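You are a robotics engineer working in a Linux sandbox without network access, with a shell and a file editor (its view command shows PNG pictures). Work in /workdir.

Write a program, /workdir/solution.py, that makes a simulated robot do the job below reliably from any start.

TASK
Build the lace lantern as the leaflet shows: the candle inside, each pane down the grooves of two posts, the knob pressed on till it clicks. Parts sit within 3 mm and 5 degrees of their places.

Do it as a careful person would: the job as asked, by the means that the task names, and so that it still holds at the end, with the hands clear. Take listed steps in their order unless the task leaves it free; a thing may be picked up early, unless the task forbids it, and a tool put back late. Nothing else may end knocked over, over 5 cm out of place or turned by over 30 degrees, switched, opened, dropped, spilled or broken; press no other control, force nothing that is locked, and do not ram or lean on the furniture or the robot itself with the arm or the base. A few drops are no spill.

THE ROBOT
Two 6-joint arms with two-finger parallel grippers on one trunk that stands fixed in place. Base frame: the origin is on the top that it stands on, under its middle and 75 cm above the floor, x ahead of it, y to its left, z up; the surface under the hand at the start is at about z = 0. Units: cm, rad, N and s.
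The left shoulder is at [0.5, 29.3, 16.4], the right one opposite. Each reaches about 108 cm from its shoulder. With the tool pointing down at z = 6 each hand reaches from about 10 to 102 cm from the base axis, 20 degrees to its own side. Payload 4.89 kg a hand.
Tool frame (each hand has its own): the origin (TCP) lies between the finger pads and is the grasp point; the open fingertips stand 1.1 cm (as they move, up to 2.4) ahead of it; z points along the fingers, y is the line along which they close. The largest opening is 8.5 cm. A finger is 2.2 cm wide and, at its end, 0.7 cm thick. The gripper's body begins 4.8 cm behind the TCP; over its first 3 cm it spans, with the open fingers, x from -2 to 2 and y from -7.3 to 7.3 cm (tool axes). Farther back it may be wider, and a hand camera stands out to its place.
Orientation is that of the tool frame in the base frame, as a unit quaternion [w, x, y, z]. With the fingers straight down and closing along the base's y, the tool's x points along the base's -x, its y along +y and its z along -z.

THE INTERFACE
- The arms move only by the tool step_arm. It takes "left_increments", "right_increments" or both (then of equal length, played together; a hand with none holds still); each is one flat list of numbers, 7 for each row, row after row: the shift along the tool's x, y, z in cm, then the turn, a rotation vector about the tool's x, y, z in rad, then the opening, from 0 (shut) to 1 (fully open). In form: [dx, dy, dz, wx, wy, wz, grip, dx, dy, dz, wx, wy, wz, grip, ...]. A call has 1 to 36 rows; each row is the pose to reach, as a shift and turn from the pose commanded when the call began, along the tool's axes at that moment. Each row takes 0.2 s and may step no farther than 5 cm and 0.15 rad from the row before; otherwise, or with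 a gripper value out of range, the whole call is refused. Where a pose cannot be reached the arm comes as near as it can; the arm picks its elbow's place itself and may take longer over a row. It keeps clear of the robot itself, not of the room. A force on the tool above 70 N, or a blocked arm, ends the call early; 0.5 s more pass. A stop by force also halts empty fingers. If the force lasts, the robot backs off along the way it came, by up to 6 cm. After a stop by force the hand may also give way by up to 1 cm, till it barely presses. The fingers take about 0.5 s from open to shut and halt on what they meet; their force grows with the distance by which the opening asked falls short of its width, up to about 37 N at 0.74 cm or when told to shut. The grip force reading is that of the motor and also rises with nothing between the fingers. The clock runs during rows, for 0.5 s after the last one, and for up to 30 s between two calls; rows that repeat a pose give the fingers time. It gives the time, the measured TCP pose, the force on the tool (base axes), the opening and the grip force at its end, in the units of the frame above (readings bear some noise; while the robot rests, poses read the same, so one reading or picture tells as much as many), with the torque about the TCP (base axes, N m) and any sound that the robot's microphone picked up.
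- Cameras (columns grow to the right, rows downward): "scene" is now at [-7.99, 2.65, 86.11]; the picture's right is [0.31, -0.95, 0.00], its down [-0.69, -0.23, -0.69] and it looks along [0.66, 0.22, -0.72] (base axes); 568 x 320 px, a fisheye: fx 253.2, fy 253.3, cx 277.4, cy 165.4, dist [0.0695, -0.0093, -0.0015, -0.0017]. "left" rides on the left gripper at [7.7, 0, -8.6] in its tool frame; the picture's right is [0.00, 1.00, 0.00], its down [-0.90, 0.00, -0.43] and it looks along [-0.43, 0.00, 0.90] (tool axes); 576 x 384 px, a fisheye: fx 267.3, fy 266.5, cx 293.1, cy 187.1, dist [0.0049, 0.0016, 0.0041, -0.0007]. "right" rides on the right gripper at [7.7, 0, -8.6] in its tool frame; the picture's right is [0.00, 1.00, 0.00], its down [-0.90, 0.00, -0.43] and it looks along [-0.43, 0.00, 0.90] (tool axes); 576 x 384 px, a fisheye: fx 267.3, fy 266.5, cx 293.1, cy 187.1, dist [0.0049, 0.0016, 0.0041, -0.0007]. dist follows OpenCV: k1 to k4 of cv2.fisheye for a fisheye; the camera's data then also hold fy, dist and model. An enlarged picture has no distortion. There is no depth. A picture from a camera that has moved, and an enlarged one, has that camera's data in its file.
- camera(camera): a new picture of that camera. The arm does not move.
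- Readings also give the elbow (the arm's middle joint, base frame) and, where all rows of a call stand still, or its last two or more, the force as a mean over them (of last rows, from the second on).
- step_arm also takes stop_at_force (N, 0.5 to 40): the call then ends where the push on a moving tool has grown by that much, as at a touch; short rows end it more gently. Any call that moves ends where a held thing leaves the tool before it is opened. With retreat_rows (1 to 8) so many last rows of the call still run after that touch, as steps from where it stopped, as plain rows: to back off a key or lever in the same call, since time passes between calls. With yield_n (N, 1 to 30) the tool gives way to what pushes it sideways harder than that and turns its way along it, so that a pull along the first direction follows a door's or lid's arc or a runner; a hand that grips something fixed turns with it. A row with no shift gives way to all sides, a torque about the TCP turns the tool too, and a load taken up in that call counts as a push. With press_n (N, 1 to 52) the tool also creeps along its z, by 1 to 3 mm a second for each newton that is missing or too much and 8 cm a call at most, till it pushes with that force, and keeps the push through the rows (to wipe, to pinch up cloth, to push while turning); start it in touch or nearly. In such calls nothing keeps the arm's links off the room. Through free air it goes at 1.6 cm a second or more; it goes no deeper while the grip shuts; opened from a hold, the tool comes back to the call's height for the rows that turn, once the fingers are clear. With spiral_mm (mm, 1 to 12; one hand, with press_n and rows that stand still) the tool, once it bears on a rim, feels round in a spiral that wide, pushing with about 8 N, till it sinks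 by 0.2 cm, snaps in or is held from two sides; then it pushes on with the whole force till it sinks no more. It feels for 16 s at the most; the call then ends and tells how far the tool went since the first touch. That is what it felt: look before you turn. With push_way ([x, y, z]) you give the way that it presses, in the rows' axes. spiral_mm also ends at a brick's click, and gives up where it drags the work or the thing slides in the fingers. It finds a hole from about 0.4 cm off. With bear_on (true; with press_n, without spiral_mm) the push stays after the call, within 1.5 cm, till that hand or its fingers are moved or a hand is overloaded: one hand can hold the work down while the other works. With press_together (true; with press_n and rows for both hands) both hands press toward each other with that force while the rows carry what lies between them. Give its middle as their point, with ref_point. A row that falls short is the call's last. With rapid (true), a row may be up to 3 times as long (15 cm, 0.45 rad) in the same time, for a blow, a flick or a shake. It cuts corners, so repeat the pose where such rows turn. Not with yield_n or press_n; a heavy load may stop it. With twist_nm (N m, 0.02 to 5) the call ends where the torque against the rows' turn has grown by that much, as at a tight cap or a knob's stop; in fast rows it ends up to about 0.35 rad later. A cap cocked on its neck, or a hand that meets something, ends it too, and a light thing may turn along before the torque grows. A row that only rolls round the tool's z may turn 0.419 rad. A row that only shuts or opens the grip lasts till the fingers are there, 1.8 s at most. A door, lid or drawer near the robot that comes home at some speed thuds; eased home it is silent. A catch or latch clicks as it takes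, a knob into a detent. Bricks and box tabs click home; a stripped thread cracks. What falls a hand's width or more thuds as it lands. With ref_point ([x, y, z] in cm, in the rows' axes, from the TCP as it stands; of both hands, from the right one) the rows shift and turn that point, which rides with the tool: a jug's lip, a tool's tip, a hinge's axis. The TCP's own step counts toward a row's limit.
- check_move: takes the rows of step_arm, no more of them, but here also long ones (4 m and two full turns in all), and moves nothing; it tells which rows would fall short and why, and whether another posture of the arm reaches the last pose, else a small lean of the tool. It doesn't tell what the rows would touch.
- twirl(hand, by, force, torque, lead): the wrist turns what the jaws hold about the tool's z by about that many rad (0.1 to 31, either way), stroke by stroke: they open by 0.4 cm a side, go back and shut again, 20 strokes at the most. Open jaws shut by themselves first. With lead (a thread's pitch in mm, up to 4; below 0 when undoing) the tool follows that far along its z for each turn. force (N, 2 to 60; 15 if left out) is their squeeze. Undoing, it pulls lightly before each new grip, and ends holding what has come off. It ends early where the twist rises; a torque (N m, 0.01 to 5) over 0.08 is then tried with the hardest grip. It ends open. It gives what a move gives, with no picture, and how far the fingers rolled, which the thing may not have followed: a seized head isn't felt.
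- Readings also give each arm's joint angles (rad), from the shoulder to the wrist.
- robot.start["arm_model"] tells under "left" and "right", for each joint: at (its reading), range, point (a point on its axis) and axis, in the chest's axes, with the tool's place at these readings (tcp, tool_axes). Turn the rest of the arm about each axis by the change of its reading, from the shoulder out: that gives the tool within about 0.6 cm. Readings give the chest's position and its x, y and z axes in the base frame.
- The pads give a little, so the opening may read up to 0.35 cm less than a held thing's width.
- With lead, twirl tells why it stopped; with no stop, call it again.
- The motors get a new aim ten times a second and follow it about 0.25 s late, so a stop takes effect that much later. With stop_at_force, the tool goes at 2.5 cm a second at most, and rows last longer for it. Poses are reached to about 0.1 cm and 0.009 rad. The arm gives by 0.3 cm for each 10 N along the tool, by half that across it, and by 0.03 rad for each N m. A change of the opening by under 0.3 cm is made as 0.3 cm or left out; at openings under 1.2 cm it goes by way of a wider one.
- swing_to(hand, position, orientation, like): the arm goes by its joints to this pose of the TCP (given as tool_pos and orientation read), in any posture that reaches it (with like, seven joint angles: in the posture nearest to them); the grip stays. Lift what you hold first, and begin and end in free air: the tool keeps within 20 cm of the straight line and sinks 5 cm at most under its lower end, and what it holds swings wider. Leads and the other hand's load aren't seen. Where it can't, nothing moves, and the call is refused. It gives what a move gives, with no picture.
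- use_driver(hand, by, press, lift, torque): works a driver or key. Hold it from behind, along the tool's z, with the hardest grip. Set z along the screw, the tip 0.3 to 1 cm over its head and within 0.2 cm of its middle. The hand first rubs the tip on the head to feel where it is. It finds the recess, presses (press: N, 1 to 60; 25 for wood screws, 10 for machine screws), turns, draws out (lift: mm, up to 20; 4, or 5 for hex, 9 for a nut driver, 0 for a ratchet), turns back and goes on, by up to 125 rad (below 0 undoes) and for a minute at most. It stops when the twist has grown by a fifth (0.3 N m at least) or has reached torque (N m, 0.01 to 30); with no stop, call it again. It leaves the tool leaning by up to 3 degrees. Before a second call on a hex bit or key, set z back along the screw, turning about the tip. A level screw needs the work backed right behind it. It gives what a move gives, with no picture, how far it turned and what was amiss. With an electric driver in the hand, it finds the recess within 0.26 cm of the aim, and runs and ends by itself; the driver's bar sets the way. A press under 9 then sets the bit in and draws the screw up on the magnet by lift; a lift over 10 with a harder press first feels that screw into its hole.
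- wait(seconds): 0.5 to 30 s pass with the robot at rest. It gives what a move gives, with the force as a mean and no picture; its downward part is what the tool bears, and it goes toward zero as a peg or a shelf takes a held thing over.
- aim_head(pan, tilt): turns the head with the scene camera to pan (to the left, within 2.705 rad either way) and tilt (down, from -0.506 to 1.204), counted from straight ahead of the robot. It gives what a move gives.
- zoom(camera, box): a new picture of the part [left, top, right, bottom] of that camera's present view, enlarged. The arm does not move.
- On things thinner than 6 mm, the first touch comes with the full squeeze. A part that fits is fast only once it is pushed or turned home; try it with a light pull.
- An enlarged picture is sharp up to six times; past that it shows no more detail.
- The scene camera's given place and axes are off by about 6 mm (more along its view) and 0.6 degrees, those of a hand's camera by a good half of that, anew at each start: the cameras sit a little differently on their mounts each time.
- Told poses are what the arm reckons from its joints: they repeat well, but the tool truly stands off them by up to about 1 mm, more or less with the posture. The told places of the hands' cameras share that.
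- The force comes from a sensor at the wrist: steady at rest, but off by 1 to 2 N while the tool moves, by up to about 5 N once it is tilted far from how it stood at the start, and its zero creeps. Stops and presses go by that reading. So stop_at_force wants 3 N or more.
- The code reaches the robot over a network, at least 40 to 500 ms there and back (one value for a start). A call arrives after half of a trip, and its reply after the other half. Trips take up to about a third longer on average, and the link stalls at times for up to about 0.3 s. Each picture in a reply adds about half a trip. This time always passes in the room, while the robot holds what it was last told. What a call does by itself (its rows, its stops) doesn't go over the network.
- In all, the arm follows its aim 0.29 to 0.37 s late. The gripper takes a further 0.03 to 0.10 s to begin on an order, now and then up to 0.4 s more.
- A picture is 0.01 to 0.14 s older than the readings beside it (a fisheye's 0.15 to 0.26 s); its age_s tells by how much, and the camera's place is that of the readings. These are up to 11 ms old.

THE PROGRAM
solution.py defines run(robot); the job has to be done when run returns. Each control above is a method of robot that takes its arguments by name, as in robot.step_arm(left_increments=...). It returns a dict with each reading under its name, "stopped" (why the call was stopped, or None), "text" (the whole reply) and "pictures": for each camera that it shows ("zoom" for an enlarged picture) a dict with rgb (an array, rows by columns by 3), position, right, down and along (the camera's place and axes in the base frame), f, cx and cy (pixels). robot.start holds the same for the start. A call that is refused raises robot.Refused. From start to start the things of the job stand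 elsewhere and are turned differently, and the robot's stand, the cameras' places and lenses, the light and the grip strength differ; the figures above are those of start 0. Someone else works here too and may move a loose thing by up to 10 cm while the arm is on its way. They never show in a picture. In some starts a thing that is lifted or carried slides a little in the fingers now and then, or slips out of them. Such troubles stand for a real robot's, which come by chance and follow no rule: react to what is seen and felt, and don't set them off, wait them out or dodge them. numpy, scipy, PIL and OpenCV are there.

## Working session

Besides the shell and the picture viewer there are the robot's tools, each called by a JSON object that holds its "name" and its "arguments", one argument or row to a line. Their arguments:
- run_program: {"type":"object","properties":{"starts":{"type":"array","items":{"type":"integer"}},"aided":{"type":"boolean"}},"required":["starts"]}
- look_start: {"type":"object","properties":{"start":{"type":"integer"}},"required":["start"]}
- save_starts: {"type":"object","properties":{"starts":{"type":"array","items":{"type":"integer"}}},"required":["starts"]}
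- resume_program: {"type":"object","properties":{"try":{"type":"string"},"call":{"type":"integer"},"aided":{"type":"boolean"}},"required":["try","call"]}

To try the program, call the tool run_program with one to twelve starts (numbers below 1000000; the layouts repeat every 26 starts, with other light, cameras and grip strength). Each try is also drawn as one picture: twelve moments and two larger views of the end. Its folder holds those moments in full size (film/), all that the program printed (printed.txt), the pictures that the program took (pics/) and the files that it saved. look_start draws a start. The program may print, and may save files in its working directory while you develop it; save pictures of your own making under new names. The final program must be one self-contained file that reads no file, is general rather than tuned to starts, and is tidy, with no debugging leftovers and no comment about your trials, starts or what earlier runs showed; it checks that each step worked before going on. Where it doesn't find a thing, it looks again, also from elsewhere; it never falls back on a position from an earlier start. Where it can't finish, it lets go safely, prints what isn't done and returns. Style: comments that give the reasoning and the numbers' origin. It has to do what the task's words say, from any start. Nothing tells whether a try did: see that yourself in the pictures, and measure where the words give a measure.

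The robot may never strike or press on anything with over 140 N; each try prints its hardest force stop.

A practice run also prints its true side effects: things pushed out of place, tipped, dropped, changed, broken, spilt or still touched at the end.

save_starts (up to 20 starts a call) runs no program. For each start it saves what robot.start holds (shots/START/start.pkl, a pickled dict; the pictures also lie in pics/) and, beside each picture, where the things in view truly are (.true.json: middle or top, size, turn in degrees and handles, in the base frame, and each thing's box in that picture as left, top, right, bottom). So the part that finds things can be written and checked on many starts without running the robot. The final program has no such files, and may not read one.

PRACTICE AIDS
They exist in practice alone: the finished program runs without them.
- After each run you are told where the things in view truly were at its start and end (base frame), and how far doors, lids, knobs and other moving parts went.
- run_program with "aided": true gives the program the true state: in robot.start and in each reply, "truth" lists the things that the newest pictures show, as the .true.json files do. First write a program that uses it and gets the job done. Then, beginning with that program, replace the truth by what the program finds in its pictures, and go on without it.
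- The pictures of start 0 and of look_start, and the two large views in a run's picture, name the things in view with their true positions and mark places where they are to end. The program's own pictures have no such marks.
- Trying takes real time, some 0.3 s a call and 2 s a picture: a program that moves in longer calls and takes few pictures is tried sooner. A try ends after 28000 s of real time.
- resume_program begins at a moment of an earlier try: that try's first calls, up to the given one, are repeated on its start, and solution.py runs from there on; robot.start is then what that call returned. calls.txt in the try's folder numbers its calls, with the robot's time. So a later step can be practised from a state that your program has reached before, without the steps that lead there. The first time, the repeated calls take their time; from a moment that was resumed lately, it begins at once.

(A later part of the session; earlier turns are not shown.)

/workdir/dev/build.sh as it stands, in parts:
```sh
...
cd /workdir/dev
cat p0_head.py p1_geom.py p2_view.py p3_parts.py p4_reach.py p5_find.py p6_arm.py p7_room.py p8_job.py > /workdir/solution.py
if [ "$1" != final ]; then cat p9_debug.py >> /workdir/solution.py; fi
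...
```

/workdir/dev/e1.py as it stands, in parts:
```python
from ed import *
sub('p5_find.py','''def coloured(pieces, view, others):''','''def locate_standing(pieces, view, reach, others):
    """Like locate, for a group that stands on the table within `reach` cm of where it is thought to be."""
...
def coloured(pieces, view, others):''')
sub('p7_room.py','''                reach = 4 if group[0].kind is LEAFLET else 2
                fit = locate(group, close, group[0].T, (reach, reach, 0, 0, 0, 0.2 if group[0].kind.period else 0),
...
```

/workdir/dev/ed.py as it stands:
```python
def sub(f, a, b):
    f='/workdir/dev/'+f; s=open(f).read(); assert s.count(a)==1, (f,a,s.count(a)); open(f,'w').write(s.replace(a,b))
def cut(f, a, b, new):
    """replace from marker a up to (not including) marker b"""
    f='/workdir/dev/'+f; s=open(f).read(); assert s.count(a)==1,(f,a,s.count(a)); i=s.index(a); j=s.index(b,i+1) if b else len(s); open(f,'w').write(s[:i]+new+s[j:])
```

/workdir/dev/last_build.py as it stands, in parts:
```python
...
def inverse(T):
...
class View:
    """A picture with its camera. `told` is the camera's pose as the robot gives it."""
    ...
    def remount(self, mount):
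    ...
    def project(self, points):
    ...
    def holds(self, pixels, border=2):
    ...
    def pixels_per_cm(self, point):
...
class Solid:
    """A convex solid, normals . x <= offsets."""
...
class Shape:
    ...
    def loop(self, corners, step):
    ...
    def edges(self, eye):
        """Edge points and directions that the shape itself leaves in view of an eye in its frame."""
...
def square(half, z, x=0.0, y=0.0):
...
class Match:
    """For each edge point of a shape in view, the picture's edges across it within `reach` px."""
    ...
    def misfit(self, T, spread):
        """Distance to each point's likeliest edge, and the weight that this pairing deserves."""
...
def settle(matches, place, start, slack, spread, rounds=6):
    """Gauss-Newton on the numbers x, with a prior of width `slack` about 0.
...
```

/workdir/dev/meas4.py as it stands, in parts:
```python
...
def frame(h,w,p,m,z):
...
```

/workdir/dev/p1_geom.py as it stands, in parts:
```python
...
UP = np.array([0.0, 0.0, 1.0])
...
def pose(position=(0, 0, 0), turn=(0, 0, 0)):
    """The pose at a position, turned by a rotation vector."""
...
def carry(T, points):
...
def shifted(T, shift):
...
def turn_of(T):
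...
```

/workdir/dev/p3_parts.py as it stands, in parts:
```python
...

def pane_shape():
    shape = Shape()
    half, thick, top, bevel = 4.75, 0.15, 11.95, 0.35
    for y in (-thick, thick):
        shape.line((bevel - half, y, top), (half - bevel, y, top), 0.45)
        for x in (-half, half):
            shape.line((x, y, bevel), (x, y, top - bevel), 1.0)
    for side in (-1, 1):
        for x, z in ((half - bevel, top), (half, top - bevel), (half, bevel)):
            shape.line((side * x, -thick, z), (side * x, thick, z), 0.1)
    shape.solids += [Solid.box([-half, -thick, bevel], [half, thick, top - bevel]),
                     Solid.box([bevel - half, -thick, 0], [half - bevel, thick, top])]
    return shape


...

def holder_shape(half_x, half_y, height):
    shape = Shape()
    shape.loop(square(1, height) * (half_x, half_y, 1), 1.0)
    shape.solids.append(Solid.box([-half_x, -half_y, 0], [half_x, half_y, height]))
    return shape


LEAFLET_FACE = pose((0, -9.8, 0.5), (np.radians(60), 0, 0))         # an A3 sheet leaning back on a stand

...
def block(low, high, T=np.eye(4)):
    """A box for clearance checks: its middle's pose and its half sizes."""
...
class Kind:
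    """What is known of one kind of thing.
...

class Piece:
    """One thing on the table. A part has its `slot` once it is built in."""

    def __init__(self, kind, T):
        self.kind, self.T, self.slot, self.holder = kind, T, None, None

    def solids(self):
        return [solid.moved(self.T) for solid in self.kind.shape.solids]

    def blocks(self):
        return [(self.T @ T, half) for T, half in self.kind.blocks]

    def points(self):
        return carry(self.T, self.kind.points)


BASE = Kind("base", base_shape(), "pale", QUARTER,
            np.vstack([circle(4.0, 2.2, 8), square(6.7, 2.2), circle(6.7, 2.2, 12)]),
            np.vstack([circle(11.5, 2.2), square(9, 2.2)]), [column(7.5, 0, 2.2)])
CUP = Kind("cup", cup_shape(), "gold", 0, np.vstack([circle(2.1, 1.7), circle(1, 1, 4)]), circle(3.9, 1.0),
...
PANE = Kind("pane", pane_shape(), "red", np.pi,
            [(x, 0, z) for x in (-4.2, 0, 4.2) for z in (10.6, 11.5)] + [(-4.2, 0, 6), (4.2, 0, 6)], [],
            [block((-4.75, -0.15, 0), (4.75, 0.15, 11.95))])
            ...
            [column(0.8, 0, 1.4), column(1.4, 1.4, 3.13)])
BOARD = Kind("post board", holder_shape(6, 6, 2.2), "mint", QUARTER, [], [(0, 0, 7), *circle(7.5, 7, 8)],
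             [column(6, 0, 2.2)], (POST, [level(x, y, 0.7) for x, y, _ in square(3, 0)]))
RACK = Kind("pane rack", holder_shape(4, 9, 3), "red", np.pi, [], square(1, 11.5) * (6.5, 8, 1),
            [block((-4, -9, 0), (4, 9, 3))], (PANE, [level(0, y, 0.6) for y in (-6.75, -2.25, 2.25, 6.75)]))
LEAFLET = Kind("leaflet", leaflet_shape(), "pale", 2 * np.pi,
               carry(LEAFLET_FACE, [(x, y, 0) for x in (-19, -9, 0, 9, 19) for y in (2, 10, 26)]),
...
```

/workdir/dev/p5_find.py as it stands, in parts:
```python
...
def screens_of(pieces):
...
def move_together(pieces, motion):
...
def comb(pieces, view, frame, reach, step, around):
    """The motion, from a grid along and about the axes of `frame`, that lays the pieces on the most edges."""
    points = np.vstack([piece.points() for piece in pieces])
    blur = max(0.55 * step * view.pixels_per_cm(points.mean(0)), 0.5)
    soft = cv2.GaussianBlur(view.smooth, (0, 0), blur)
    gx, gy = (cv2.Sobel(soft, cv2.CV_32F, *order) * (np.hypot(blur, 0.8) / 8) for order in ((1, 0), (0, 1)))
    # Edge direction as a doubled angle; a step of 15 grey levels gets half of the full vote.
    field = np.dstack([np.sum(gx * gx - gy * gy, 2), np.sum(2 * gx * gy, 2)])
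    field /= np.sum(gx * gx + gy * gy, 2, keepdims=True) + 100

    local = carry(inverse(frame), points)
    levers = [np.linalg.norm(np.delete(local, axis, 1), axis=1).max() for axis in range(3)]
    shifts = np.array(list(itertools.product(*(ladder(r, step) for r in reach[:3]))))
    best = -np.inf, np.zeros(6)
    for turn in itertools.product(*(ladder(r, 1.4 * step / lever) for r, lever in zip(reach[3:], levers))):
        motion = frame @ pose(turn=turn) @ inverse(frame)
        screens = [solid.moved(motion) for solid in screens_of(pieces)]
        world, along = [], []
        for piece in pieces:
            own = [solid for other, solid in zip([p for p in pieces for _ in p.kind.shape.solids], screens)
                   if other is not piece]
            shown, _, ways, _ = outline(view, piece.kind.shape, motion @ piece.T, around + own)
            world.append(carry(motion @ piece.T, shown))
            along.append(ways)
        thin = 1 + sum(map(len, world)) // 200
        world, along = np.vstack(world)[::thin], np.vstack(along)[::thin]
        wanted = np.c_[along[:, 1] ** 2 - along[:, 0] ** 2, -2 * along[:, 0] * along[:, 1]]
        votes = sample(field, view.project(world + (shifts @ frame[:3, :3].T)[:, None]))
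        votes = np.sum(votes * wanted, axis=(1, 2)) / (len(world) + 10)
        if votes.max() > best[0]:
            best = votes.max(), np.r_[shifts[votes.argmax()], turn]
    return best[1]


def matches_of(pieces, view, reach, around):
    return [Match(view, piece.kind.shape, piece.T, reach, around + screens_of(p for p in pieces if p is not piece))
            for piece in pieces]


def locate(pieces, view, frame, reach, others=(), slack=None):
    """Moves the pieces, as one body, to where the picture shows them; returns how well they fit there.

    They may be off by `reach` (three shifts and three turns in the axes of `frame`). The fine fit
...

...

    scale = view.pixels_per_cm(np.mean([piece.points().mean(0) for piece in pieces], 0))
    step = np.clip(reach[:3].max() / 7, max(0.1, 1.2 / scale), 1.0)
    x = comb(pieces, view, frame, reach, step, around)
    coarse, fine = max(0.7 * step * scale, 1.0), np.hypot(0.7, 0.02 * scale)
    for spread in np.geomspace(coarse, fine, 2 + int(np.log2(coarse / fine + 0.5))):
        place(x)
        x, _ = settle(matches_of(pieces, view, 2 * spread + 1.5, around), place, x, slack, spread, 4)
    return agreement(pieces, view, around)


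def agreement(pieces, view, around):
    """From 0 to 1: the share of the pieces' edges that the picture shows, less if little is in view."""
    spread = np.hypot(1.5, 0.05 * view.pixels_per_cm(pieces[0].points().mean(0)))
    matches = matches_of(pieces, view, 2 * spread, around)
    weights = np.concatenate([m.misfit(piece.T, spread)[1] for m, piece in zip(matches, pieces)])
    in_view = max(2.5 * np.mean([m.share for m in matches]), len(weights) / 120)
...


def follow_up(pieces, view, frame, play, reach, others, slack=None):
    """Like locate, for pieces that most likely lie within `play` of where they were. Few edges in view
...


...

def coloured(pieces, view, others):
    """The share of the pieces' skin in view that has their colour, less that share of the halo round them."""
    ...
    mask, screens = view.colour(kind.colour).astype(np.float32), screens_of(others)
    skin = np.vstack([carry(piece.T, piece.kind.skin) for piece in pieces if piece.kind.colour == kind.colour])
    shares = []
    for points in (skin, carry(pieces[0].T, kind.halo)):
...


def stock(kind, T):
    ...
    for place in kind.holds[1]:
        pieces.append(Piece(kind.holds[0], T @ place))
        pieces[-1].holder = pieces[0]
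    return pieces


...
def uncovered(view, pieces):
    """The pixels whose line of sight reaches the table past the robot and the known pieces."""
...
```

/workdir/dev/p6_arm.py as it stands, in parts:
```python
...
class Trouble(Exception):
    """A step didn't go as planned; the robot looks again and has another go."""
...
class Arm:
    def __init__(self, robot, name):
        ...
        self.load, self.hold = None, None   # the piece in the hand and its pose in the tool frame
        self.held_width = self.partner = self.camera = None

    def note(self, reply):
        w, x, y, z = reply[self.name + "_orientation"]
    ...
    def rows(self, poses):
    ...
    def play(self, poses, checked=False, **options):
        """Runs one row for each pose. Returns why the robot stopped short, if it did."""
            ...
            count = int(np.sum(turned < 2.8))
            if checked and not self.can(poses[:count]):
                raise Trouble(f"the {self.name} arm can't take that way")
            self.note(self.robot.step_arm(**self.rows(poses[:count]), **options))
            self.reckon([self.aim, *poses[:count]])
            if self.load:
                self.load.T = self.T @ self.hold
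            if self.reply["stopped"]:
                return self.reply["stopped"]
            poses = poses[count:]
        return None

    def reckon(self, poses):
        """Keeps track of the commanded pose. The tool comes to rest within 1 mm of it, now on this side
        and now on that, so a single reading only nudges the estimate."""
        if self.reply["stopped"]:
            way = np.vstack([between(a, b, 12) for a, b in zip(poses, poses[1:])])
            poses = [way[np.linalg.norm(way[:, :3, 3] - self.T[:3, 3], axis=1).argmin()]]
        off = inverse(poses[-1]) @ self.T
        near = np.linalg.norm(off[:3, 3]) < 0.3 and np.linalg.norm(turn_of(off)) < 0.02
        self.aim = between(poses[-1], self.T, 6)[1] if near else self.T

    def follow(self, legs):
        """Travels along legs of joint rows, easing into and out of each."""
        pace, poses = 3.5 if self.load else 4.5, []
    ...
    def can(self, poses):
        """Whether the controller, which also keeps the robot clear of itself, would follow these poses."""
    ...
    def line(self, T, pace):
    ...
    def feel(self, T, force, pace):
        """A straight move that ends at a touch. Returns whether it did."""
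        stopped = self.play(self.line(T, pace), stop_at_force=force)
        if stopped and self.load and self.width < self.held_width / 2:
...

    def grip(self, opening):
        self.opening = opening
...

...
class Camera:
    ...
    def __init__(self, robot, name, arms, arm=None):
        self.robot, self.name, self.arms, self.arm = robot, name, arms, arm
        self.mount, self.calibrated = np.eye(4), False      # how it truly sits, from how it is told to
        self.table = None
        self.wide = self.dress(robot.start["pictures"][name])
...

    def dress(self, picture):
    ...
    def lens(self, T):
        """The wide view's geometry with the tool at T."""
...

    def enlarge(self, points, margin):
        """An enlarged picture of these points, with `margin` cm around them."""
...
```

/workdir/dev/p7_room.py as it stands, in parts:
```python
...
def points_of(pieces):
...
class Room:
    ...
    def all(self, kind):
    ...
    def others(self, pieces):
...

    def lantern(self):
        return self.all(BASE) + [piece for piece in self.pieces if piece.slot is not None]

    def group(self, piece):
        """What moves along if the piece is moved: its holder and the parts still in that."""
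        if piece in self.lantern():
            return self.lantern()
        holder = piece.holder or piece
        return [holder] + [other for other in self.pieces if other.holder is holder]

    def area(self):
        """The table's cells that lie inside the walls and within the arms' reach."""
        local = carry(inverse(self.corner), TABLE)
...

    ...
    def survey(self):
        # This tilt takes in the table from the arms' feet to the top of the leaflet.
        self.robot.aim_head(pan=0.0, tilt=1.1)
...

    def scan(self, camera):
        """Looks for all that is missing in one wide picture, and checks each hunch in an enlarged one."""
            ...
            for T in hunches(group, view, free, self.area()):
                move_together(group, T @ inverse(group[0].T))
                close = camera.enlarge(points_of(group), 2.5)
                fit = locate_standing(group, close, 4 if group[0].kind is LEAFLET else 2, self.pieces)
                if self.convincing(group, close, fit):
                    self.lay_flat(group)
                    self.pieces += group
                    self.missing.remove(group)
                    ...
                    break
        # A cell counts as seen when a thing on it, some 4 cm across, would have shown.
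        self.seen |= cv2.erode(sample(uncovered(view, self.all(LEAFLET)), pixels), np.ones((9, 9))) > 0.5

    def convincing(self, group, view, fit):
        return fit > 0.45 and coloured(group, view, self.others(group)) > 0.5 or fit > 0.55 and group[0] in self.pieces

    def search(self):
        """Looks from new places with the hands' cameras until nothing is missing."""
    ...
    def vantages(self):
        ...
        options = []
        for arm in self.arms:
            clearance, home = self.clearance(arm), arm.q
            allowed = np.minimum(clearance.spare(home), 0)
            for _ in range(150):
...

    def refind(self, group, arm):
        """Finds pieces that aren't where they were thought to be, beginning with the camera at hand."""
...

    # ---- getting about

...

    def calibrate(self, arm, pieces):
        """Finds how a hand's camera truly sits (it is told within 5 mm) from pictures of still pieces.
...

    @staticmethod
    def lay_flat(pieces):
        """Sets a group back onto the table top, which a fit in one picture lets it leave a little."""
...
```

```bash
cd /workdir/dev; mkdir -p old1; cp p*.py old1/; cat > e2.py <<'EOF'
from ed import *
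# ---- parts
sub('p3_parts.py','''            shape.line((side * x, -thick, z), (side * x, thick, z), 0.1)
''','''            shape.line((side * x, -thick, z), (side * x, thick, z), 0.04)
''')
sub('p3_parts.py','''def pane_shape():
''','''def pane_shape():
    """The hand's camera sees a pane edge on. Only the short edges across its corners then tell where
    it is in its own plane, so they get many points."""
''')
cut('p3_parts.py','def holder_shape','LEAFLET_FACE =','''def board_shape():
    shape = Shape()
    shape.loop(square(6.0, 2.2), 1.0)
    for x, y, _ in square(3.0, 0):
        shape.loop(square(0.615, 2.09, x, y), 0.4)
    shape.solids.append(Solid.box([-6, -6, 0], [6, 6, 2.08]))
    return shape


RACK_SLOTS = (-6.75, -2.25, 2.25, 6.75)


def rack_shape():
    shape = Shape()
    shape.loop(square(1, 3.0) * (4, 9, 1), 1.0)
    for y, side in itertools.product(RACK_SLOTS, (-0.2, 0.2)):
        shape.line((-4, y + side, 3), (4, y + side, 3), 1.6)
    shape.solids.append(Solid.box([-4, -9, 0], [4, 9, 3]))
    return shape


def pads_shape():
    """The finger pads as the hand's camera sees them at the full opening, in the tool frame."""
    shape = Shape()
    half, rubber, tip, root = 4.26, 0.16, 1.04, -2.71
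    for side in (-1, 1):
        shape.line((1.097, side * (half + rubber), tip - 0.5), (1.097, side * (half + rubber), root), 0.15)
        shape.line((-1.097, side * half, tip - 0.5), (-1.097, side * half, root), 0.15)
        shape.line((-0.7, side * half, tip), (0.7, side * half, tip), 0.1)
        shape.line((1.097, side * (half + rubber), root), (1.097, side * (half + 0.67), root), 0.06)
        shape.line((-1.097, side * half, root), (-1.097, side * (half + 0.25), root), 0.06)
    return shape


''')
cut('p3_parts.py','class Piece:','    def solids','''class Piece:
    """One thing on the table. While it stands in a `holder` (the board, the rack or the lantern's base),
    `place` is its proper pose in that holder's frame."""

    def __init__(self, kind, T):
        self.kind, self.T = kind, T
        self.holder = self.place = None
        self.astray = False         # it has left the fingers or its place, and T no longer holds

    def seat(self, holder, place):
        self.holder, self.place, self.T = holder, place, holder.T @ place

    def built_in(self):
        return self.holder is not None and self.holder.kind is BASE

    def middle(self):
        return carry(self.T, self.kind.height / 2 * UP)

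''')
sub('p3_parts.py','holder_shape(6, 6, 2.2)','board_shape()')
sub('p3_parts.py','holder_shape(4, 9, 3)','rack_shape()')
sub('p3_parts.py','for y in (-6.75, -2.25, 2.25, 6.75)]))','for y in RACK_SLOTS]))')
sub('p3_parts.py','''LEAFLET = Kind(''','''PADS = Kind("finger pads", pads_shape(), None, 0, [], [], [block((-1.1, -5, -2.7), (1.1, 5, 1.1))])
LEAFLET = Kind(''')

# ---- find
sub('p5_find.py','''    """The motion, from a grid along and about the axes of `frame`, that lays the pieces on the most edges."""''',
'''    """Motions from a grid along and about the axes of `frame`: those that lay the pieces on the most edges."""''')
sub('p5_find.py','''    best = -np.inf, np.zeros(6)
''','''    grid, scores = [], []
''')
cut('p5_find.py','''        votes = np.sum(votes * wanted''','def matches_of','''        scores.append(np.sum(votes * wanted, axis=(1, 2)) / (len(world) + 10))
        grid.append(np.c_[shifts, np.tile(turn, (len(shifts), 1))])
    grid, scores = np.vstack(grid), np.concatenate(scores)
    # A coarse grid can rank wrongly, as where a row of panes also fits one slot farther on.
    peaks, least = [], 0.7 * scores.max()
    while not peaks or len(peaks) < 3 and step > 0.2 and scores.max() > max(least, 0):
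        peaks.append(grid[scores.argmax()])
        scores[np.linalg.norm((grid - peaks[-1]) * (1, 1, 1, *levers), axis=1) < 3 * step] = -np.inf
    return peaks


''')
cut('p5_find.py','''    scale = view.pixels_per_cm(np.mean(''','def agreement','''    scale = view.pixels_per_cm(np.mean([piece.points().mean(0) for piece in pieces], 0))
    step = np.clip(reach[:2].max() / 7, max(0.1, 1.2 / scale), 1.0)
    coarse, fine = max(0.7 * step * scale, 1.0), np.hypot(0.7, 0.02 * scale)
    results = []
    for x in comb(pieces, view, frame, reach, step, around):
        for spread in np.geomspace(coarse, fine, 2 + int(np.log2(coarse / fine + 0.5))):
            place(x)
            x, _ = settle(matches_of(pieces, view, 2 * spread + 1.5, around), place, x, slack, spread, 4)
        results.append((agreement(pieces, view, around), x))
    fit, x = max(results, key=lambda result: result[0])
    place(x)
    return fit


''')
cut('p5_find.py','def follow_up','def coloured','''def follow_up(pieces, view, frame, reaches, others, play):
    """Like locate, for pieces that most likely lie within `play` of where they were. Few edges in view
    can fit in more than one way, so a pose from each wider one of `reaches` has to fit clearly better."""
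    first = [piece.T for piece in pieces]
    best, poses = -1, first
    for reach in [np.zeros(6), *reaches]:
        for piece, T in zip(pieces, first):
            piece.T = T
        fit = locate(pieces, view, frame, reach, others, play)
        if fit > best + 0.06:
            best, poses = fit, [piece.T for piece in pieces]
    for piece, T in zip(pieces, poses):
        piece.T = T
    return best


def locate_standing(group, view, reach, others):
    """Like locate, for a thing on the table, with the parts that stand in it, within `reach` cm."""
    holder, *parts = group
    for part in parts:
        part.seat(holder, part.place)
    turn = min(reach / 10, 0.3) if holder.kind.period else 0
    fit = locate(group, view, holder.T, (reach, reach, 0, 0, 0, turn), others, (0, 0, 0.1, 0, 0, 0))
    if holder.kind.holds[0] and fit > 0.2:
        # Stored parts lean by up to 3 degrees, each its own way, which misleads a fit of the whole.
        locate([holder], view, holder.T, (0.4, 0.7, 0, 0, 0, 0.02), [*others, *parts])
        for part in parts:
            part.seat(holder, part.place)
            locate_stored(part, view, [*others, *(piece for piece in group if piece is not part)])
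        fit = agreement(group, view, screens_of(others))
    return fit


def locate_stored(part, view, others):
    """Measures a post in the board or a pane in the rack, above all its top."""
    reach = (0.4, 0.6, 0, 0.06, 0, 0) if part.kind is PANE else (0.4, 0.4, 0, 0, 0, 0)
    return locate([part], view, shifted(part.T, 10 * UP), reach, others, (0, 0, 0.1, 0.01, 0.004, 0.03))


''')
sub('p5_find.py','''    skin = np.vstack([carry(piece.T, piece.kind.skin) for piece in pieces if piece.kind.colour == kind.colour])
    shares''','''    skin = np.vstack([carry(piece.T, piece.kind.skin) for piece in pieces if piece.kind.colour == kind.colour])
    shares''')
sub('p5_find.py','''        pieces.append(Piece(kind.holds[0], T @ place))
        pieces[-1].holder = pieces[0]
''','''        pieces.append(Piece(kind.holds[0], T))
        pieces[-1].seat(pieces[0], place)
''')

# ---- arm
sub('p6_arm.py','''        self.held_width = self.partner = self.camera = None
''','''        self.held_width = self.partner = self.camera = None
        self.heard = ""                     # sounds picked up during its moves
''')
cut('p6_arm.py','''            if checked and not self.can''','''    def reckon''','''            try:
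                if checked and not self.can(poses[:count]):
                    raise Trouble(f"the {self.name} arm can't take that way")
                self.note(self.robot.step_arm(**self.rows(poses[:count]), **options))
            except self.robot.Refused as refusal:
                raise Trouble(f"a move was refused ({refusal})") from None
            self.reckon([self.aim, *poses[:count]])
            self.heard += f" {self.reply.get('heard', '')}"
            if self.load:
                self.mind_load()
            if self.reply["stopped"]:
                return self.reply["stopped"]
            poses = poses[count:]
        return None

    def mind_load(self):
        piece = self.load
        piece.T = self.T @ self.hold
        if self.width < min(self.held_width / 2, 0.4) or "left the tool" in (self.reply["stopped"] or ""):
            piece.astray, self.load = True, None
            raise Trouble(f"the {piece.kind.name} left the fingers")

''')
cut('p6_arm.py','''        stopped = self.play(self.line(T, pace), stop_at_force=force)''','''    def grip''','''        return bool(self.play(self.line(T, pace), stop_at_force=force))

''')
cut('p6_arm.py','''    def enlarge''',None,'''    def zoom(self, points, margin):
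        """An enlarged picture of these points, with `margin` cm around them."""
        wide = self.lens(self.arm.T) if self.arm else self.wide
        pixels = wide.project(points)
        edge = margin * wide.pixels_per_cm(points.mean(0)) + 6
        middle = np.clip((pixels.min(0) + pixels.max(0)) / 2, 48, wide.size - 48)
        # Under 96 px, a box is enlarged beyond the six times that add detail.
        half = np.clip((pixels.max(0) - pixels.min(0)) / 2 + edge, 48, 230)
        box = np.r_[np.maximum(middle - half, 0), np.minimum(middle + half, wide.size)]
        return self.robot.zoom(camera=self.name, box=[int(v) for v in box])["pictures"]["zoom"]

    def enlarge(self, points, margin):
        return self.dress(self.zoom(points, margin))

    def calibrate(self):
        """Finds how a hand's camera truly sits, from pictures of the wide open fingers.

        It is told only within some 4 mm, and sockets take a post from 1.5 mm off."""
        T, pads = self.arm.T, Piece(PADS, self.arm.T)
        both = View(self.zoom(pads.points(), 0.3))
        locate([pads], both, T, (0.9, 0.9, 0.9, 0, 0, 0), (), (0, 0, 0, 0.01, 0.01, 0.01))
        self.mount = inverse(both.told) @ T @ inverse(pads.T) @ both.told
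        points = PADS.shape.points
        views = [View(self.zoom(carry(T, points[side * points[:, 1] > 0]), 0.4)) for side in (-1, 1)]

        def place(x):
            for view in views:
                view.remount(pose(x[:3], x[3:]))
            return [T, T]

        x = np.r_[self.mount[:3, 3], turn_of(self.mount)]
        for spread in (4, 2, 1):
            place(x)
            matches = [Match(view, PADS.shape, T, 2 * spread + 2) for view in views]
            x, _ = settle(matches, place, x, [0.5] * 3 + [0.01] * 3, spread)
        self.mount = pose(x[:3], x[3:])
        self.trust = min(match.misfit(T, 2.0)[1].mean() for match in matches)
''')
sub('p6_arm.py','''        self.mount, self.calibrated = np.eye(4), False      # how it truly sits, from how it is told to
''','''        self.mount = np.eye(4)      # how it truly sits, from how it is told to
        self.trust = 0.0            # how well that explains the pictures of the fingers, from 0 to 1
''')

# ---- room
cut('p7_room.py','''    def lantern(self):''','''    def area''','''    def group(self, piece):
        """What moves along if the piece is moved: its holder, and then the parts in that."""
        holder = piece.holder or piece
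        return [holder] + [other for other in self.pieces if other.holder is holder]

    def lantern(self):
        return self.group(self.all(BASE)[0])

''')
sub('p7_room.py','''        # This tilt takes in''','''        for arm in self.arms:
            arm.camera.calibrate()
        # This tilt takes in''')
cut('p7_room.py','''                move_together(group, T @ inverse(group[0].T))''','''        # A cell counts''','''                move_together(group, T @ inverse(group[0].T))
                # Colour alone may be a slot off on a rack or board, and some way off on the leaflet.
                if self.try_at(group, camera, 5 if group[0].kind in (RACK, BOARD, LEAFLET) else 2):
                    free = uncovered(view, self.pieces)
                    break
''')
cut('p7_room.py','''    def convincing''','''    def search''','''    def try_at(self, group, camera, reach):
        """Whether a missing group lies within `reach` cm of its poses; if so, it is entered where it is."""
        view = camera.enlarge(points_of(group), reach + 0.5)
        fit = locate_standing(group, view, reach, self.pieces)
        # The edges have to agree. Colour, which a glint can spoil, makes up for a middling fit.
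        if fit < 0.45 or fit + 0.4 * coloured(group, view, self.pieces) < 0.68:
            return False
        self.lay_flat(group)
        self.pieces += group
        self.missing.remove(group)
        return True

''')
cut('p7_room.py','''    def refind''','''    # ---- getting about''','''    def refind(self, group, camera):
        """Finds pieces that aren't where they were thought to be, beginning with the camera at hand."""
        self.pieces = self.others(group)
        self.missing.append(group)
        self.seen[:] = False
        if not self.try_at(group, camera, 11):
            self.scan(camera)
        if self.missing:
            self.scan(self.head)
        self.search()

''')
cut('p7_room.py','''    def calibrate''','''    @staticmethod''','')
EOF
python3 e2.py; grep -n "load" p7_room.py p6_arm.py | head -40
```

```text
p7_room.py:150:        blocks += [b for piece in self.pieces if piece not in without and piece is not arm.load for b in piece.blocks()]
p7_room.py:155:        load = carry(arm.hold, arm.load.kind.points) if arm.load else np.zeros((0, 3))
p7_room.py:156:        widths = [arm.width] if arm.load else [arm.width, arm.opening]
p7_room.py:157:        return Clearance(arm.linkage, self.obstacles(arm) + list(extra), widths, TRAVEL_MARGIN, load)
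p6_arm.py:29:        self.load, self.hold = None, None   # the piece in the hand and its pose in the tool frame
p6_arm.py:61:            if self.load:
p6_arm.py:62:                self.mind_load()
p6_arm.py:68:    def mind_load(self):
p6_arm.py:69:        piece = self.load
p6_arm.py:72:            piece.astray, self.load = True, None
p6_arm.py:87:        pace, poses = 3.5 if self.load else 4.5, []
```

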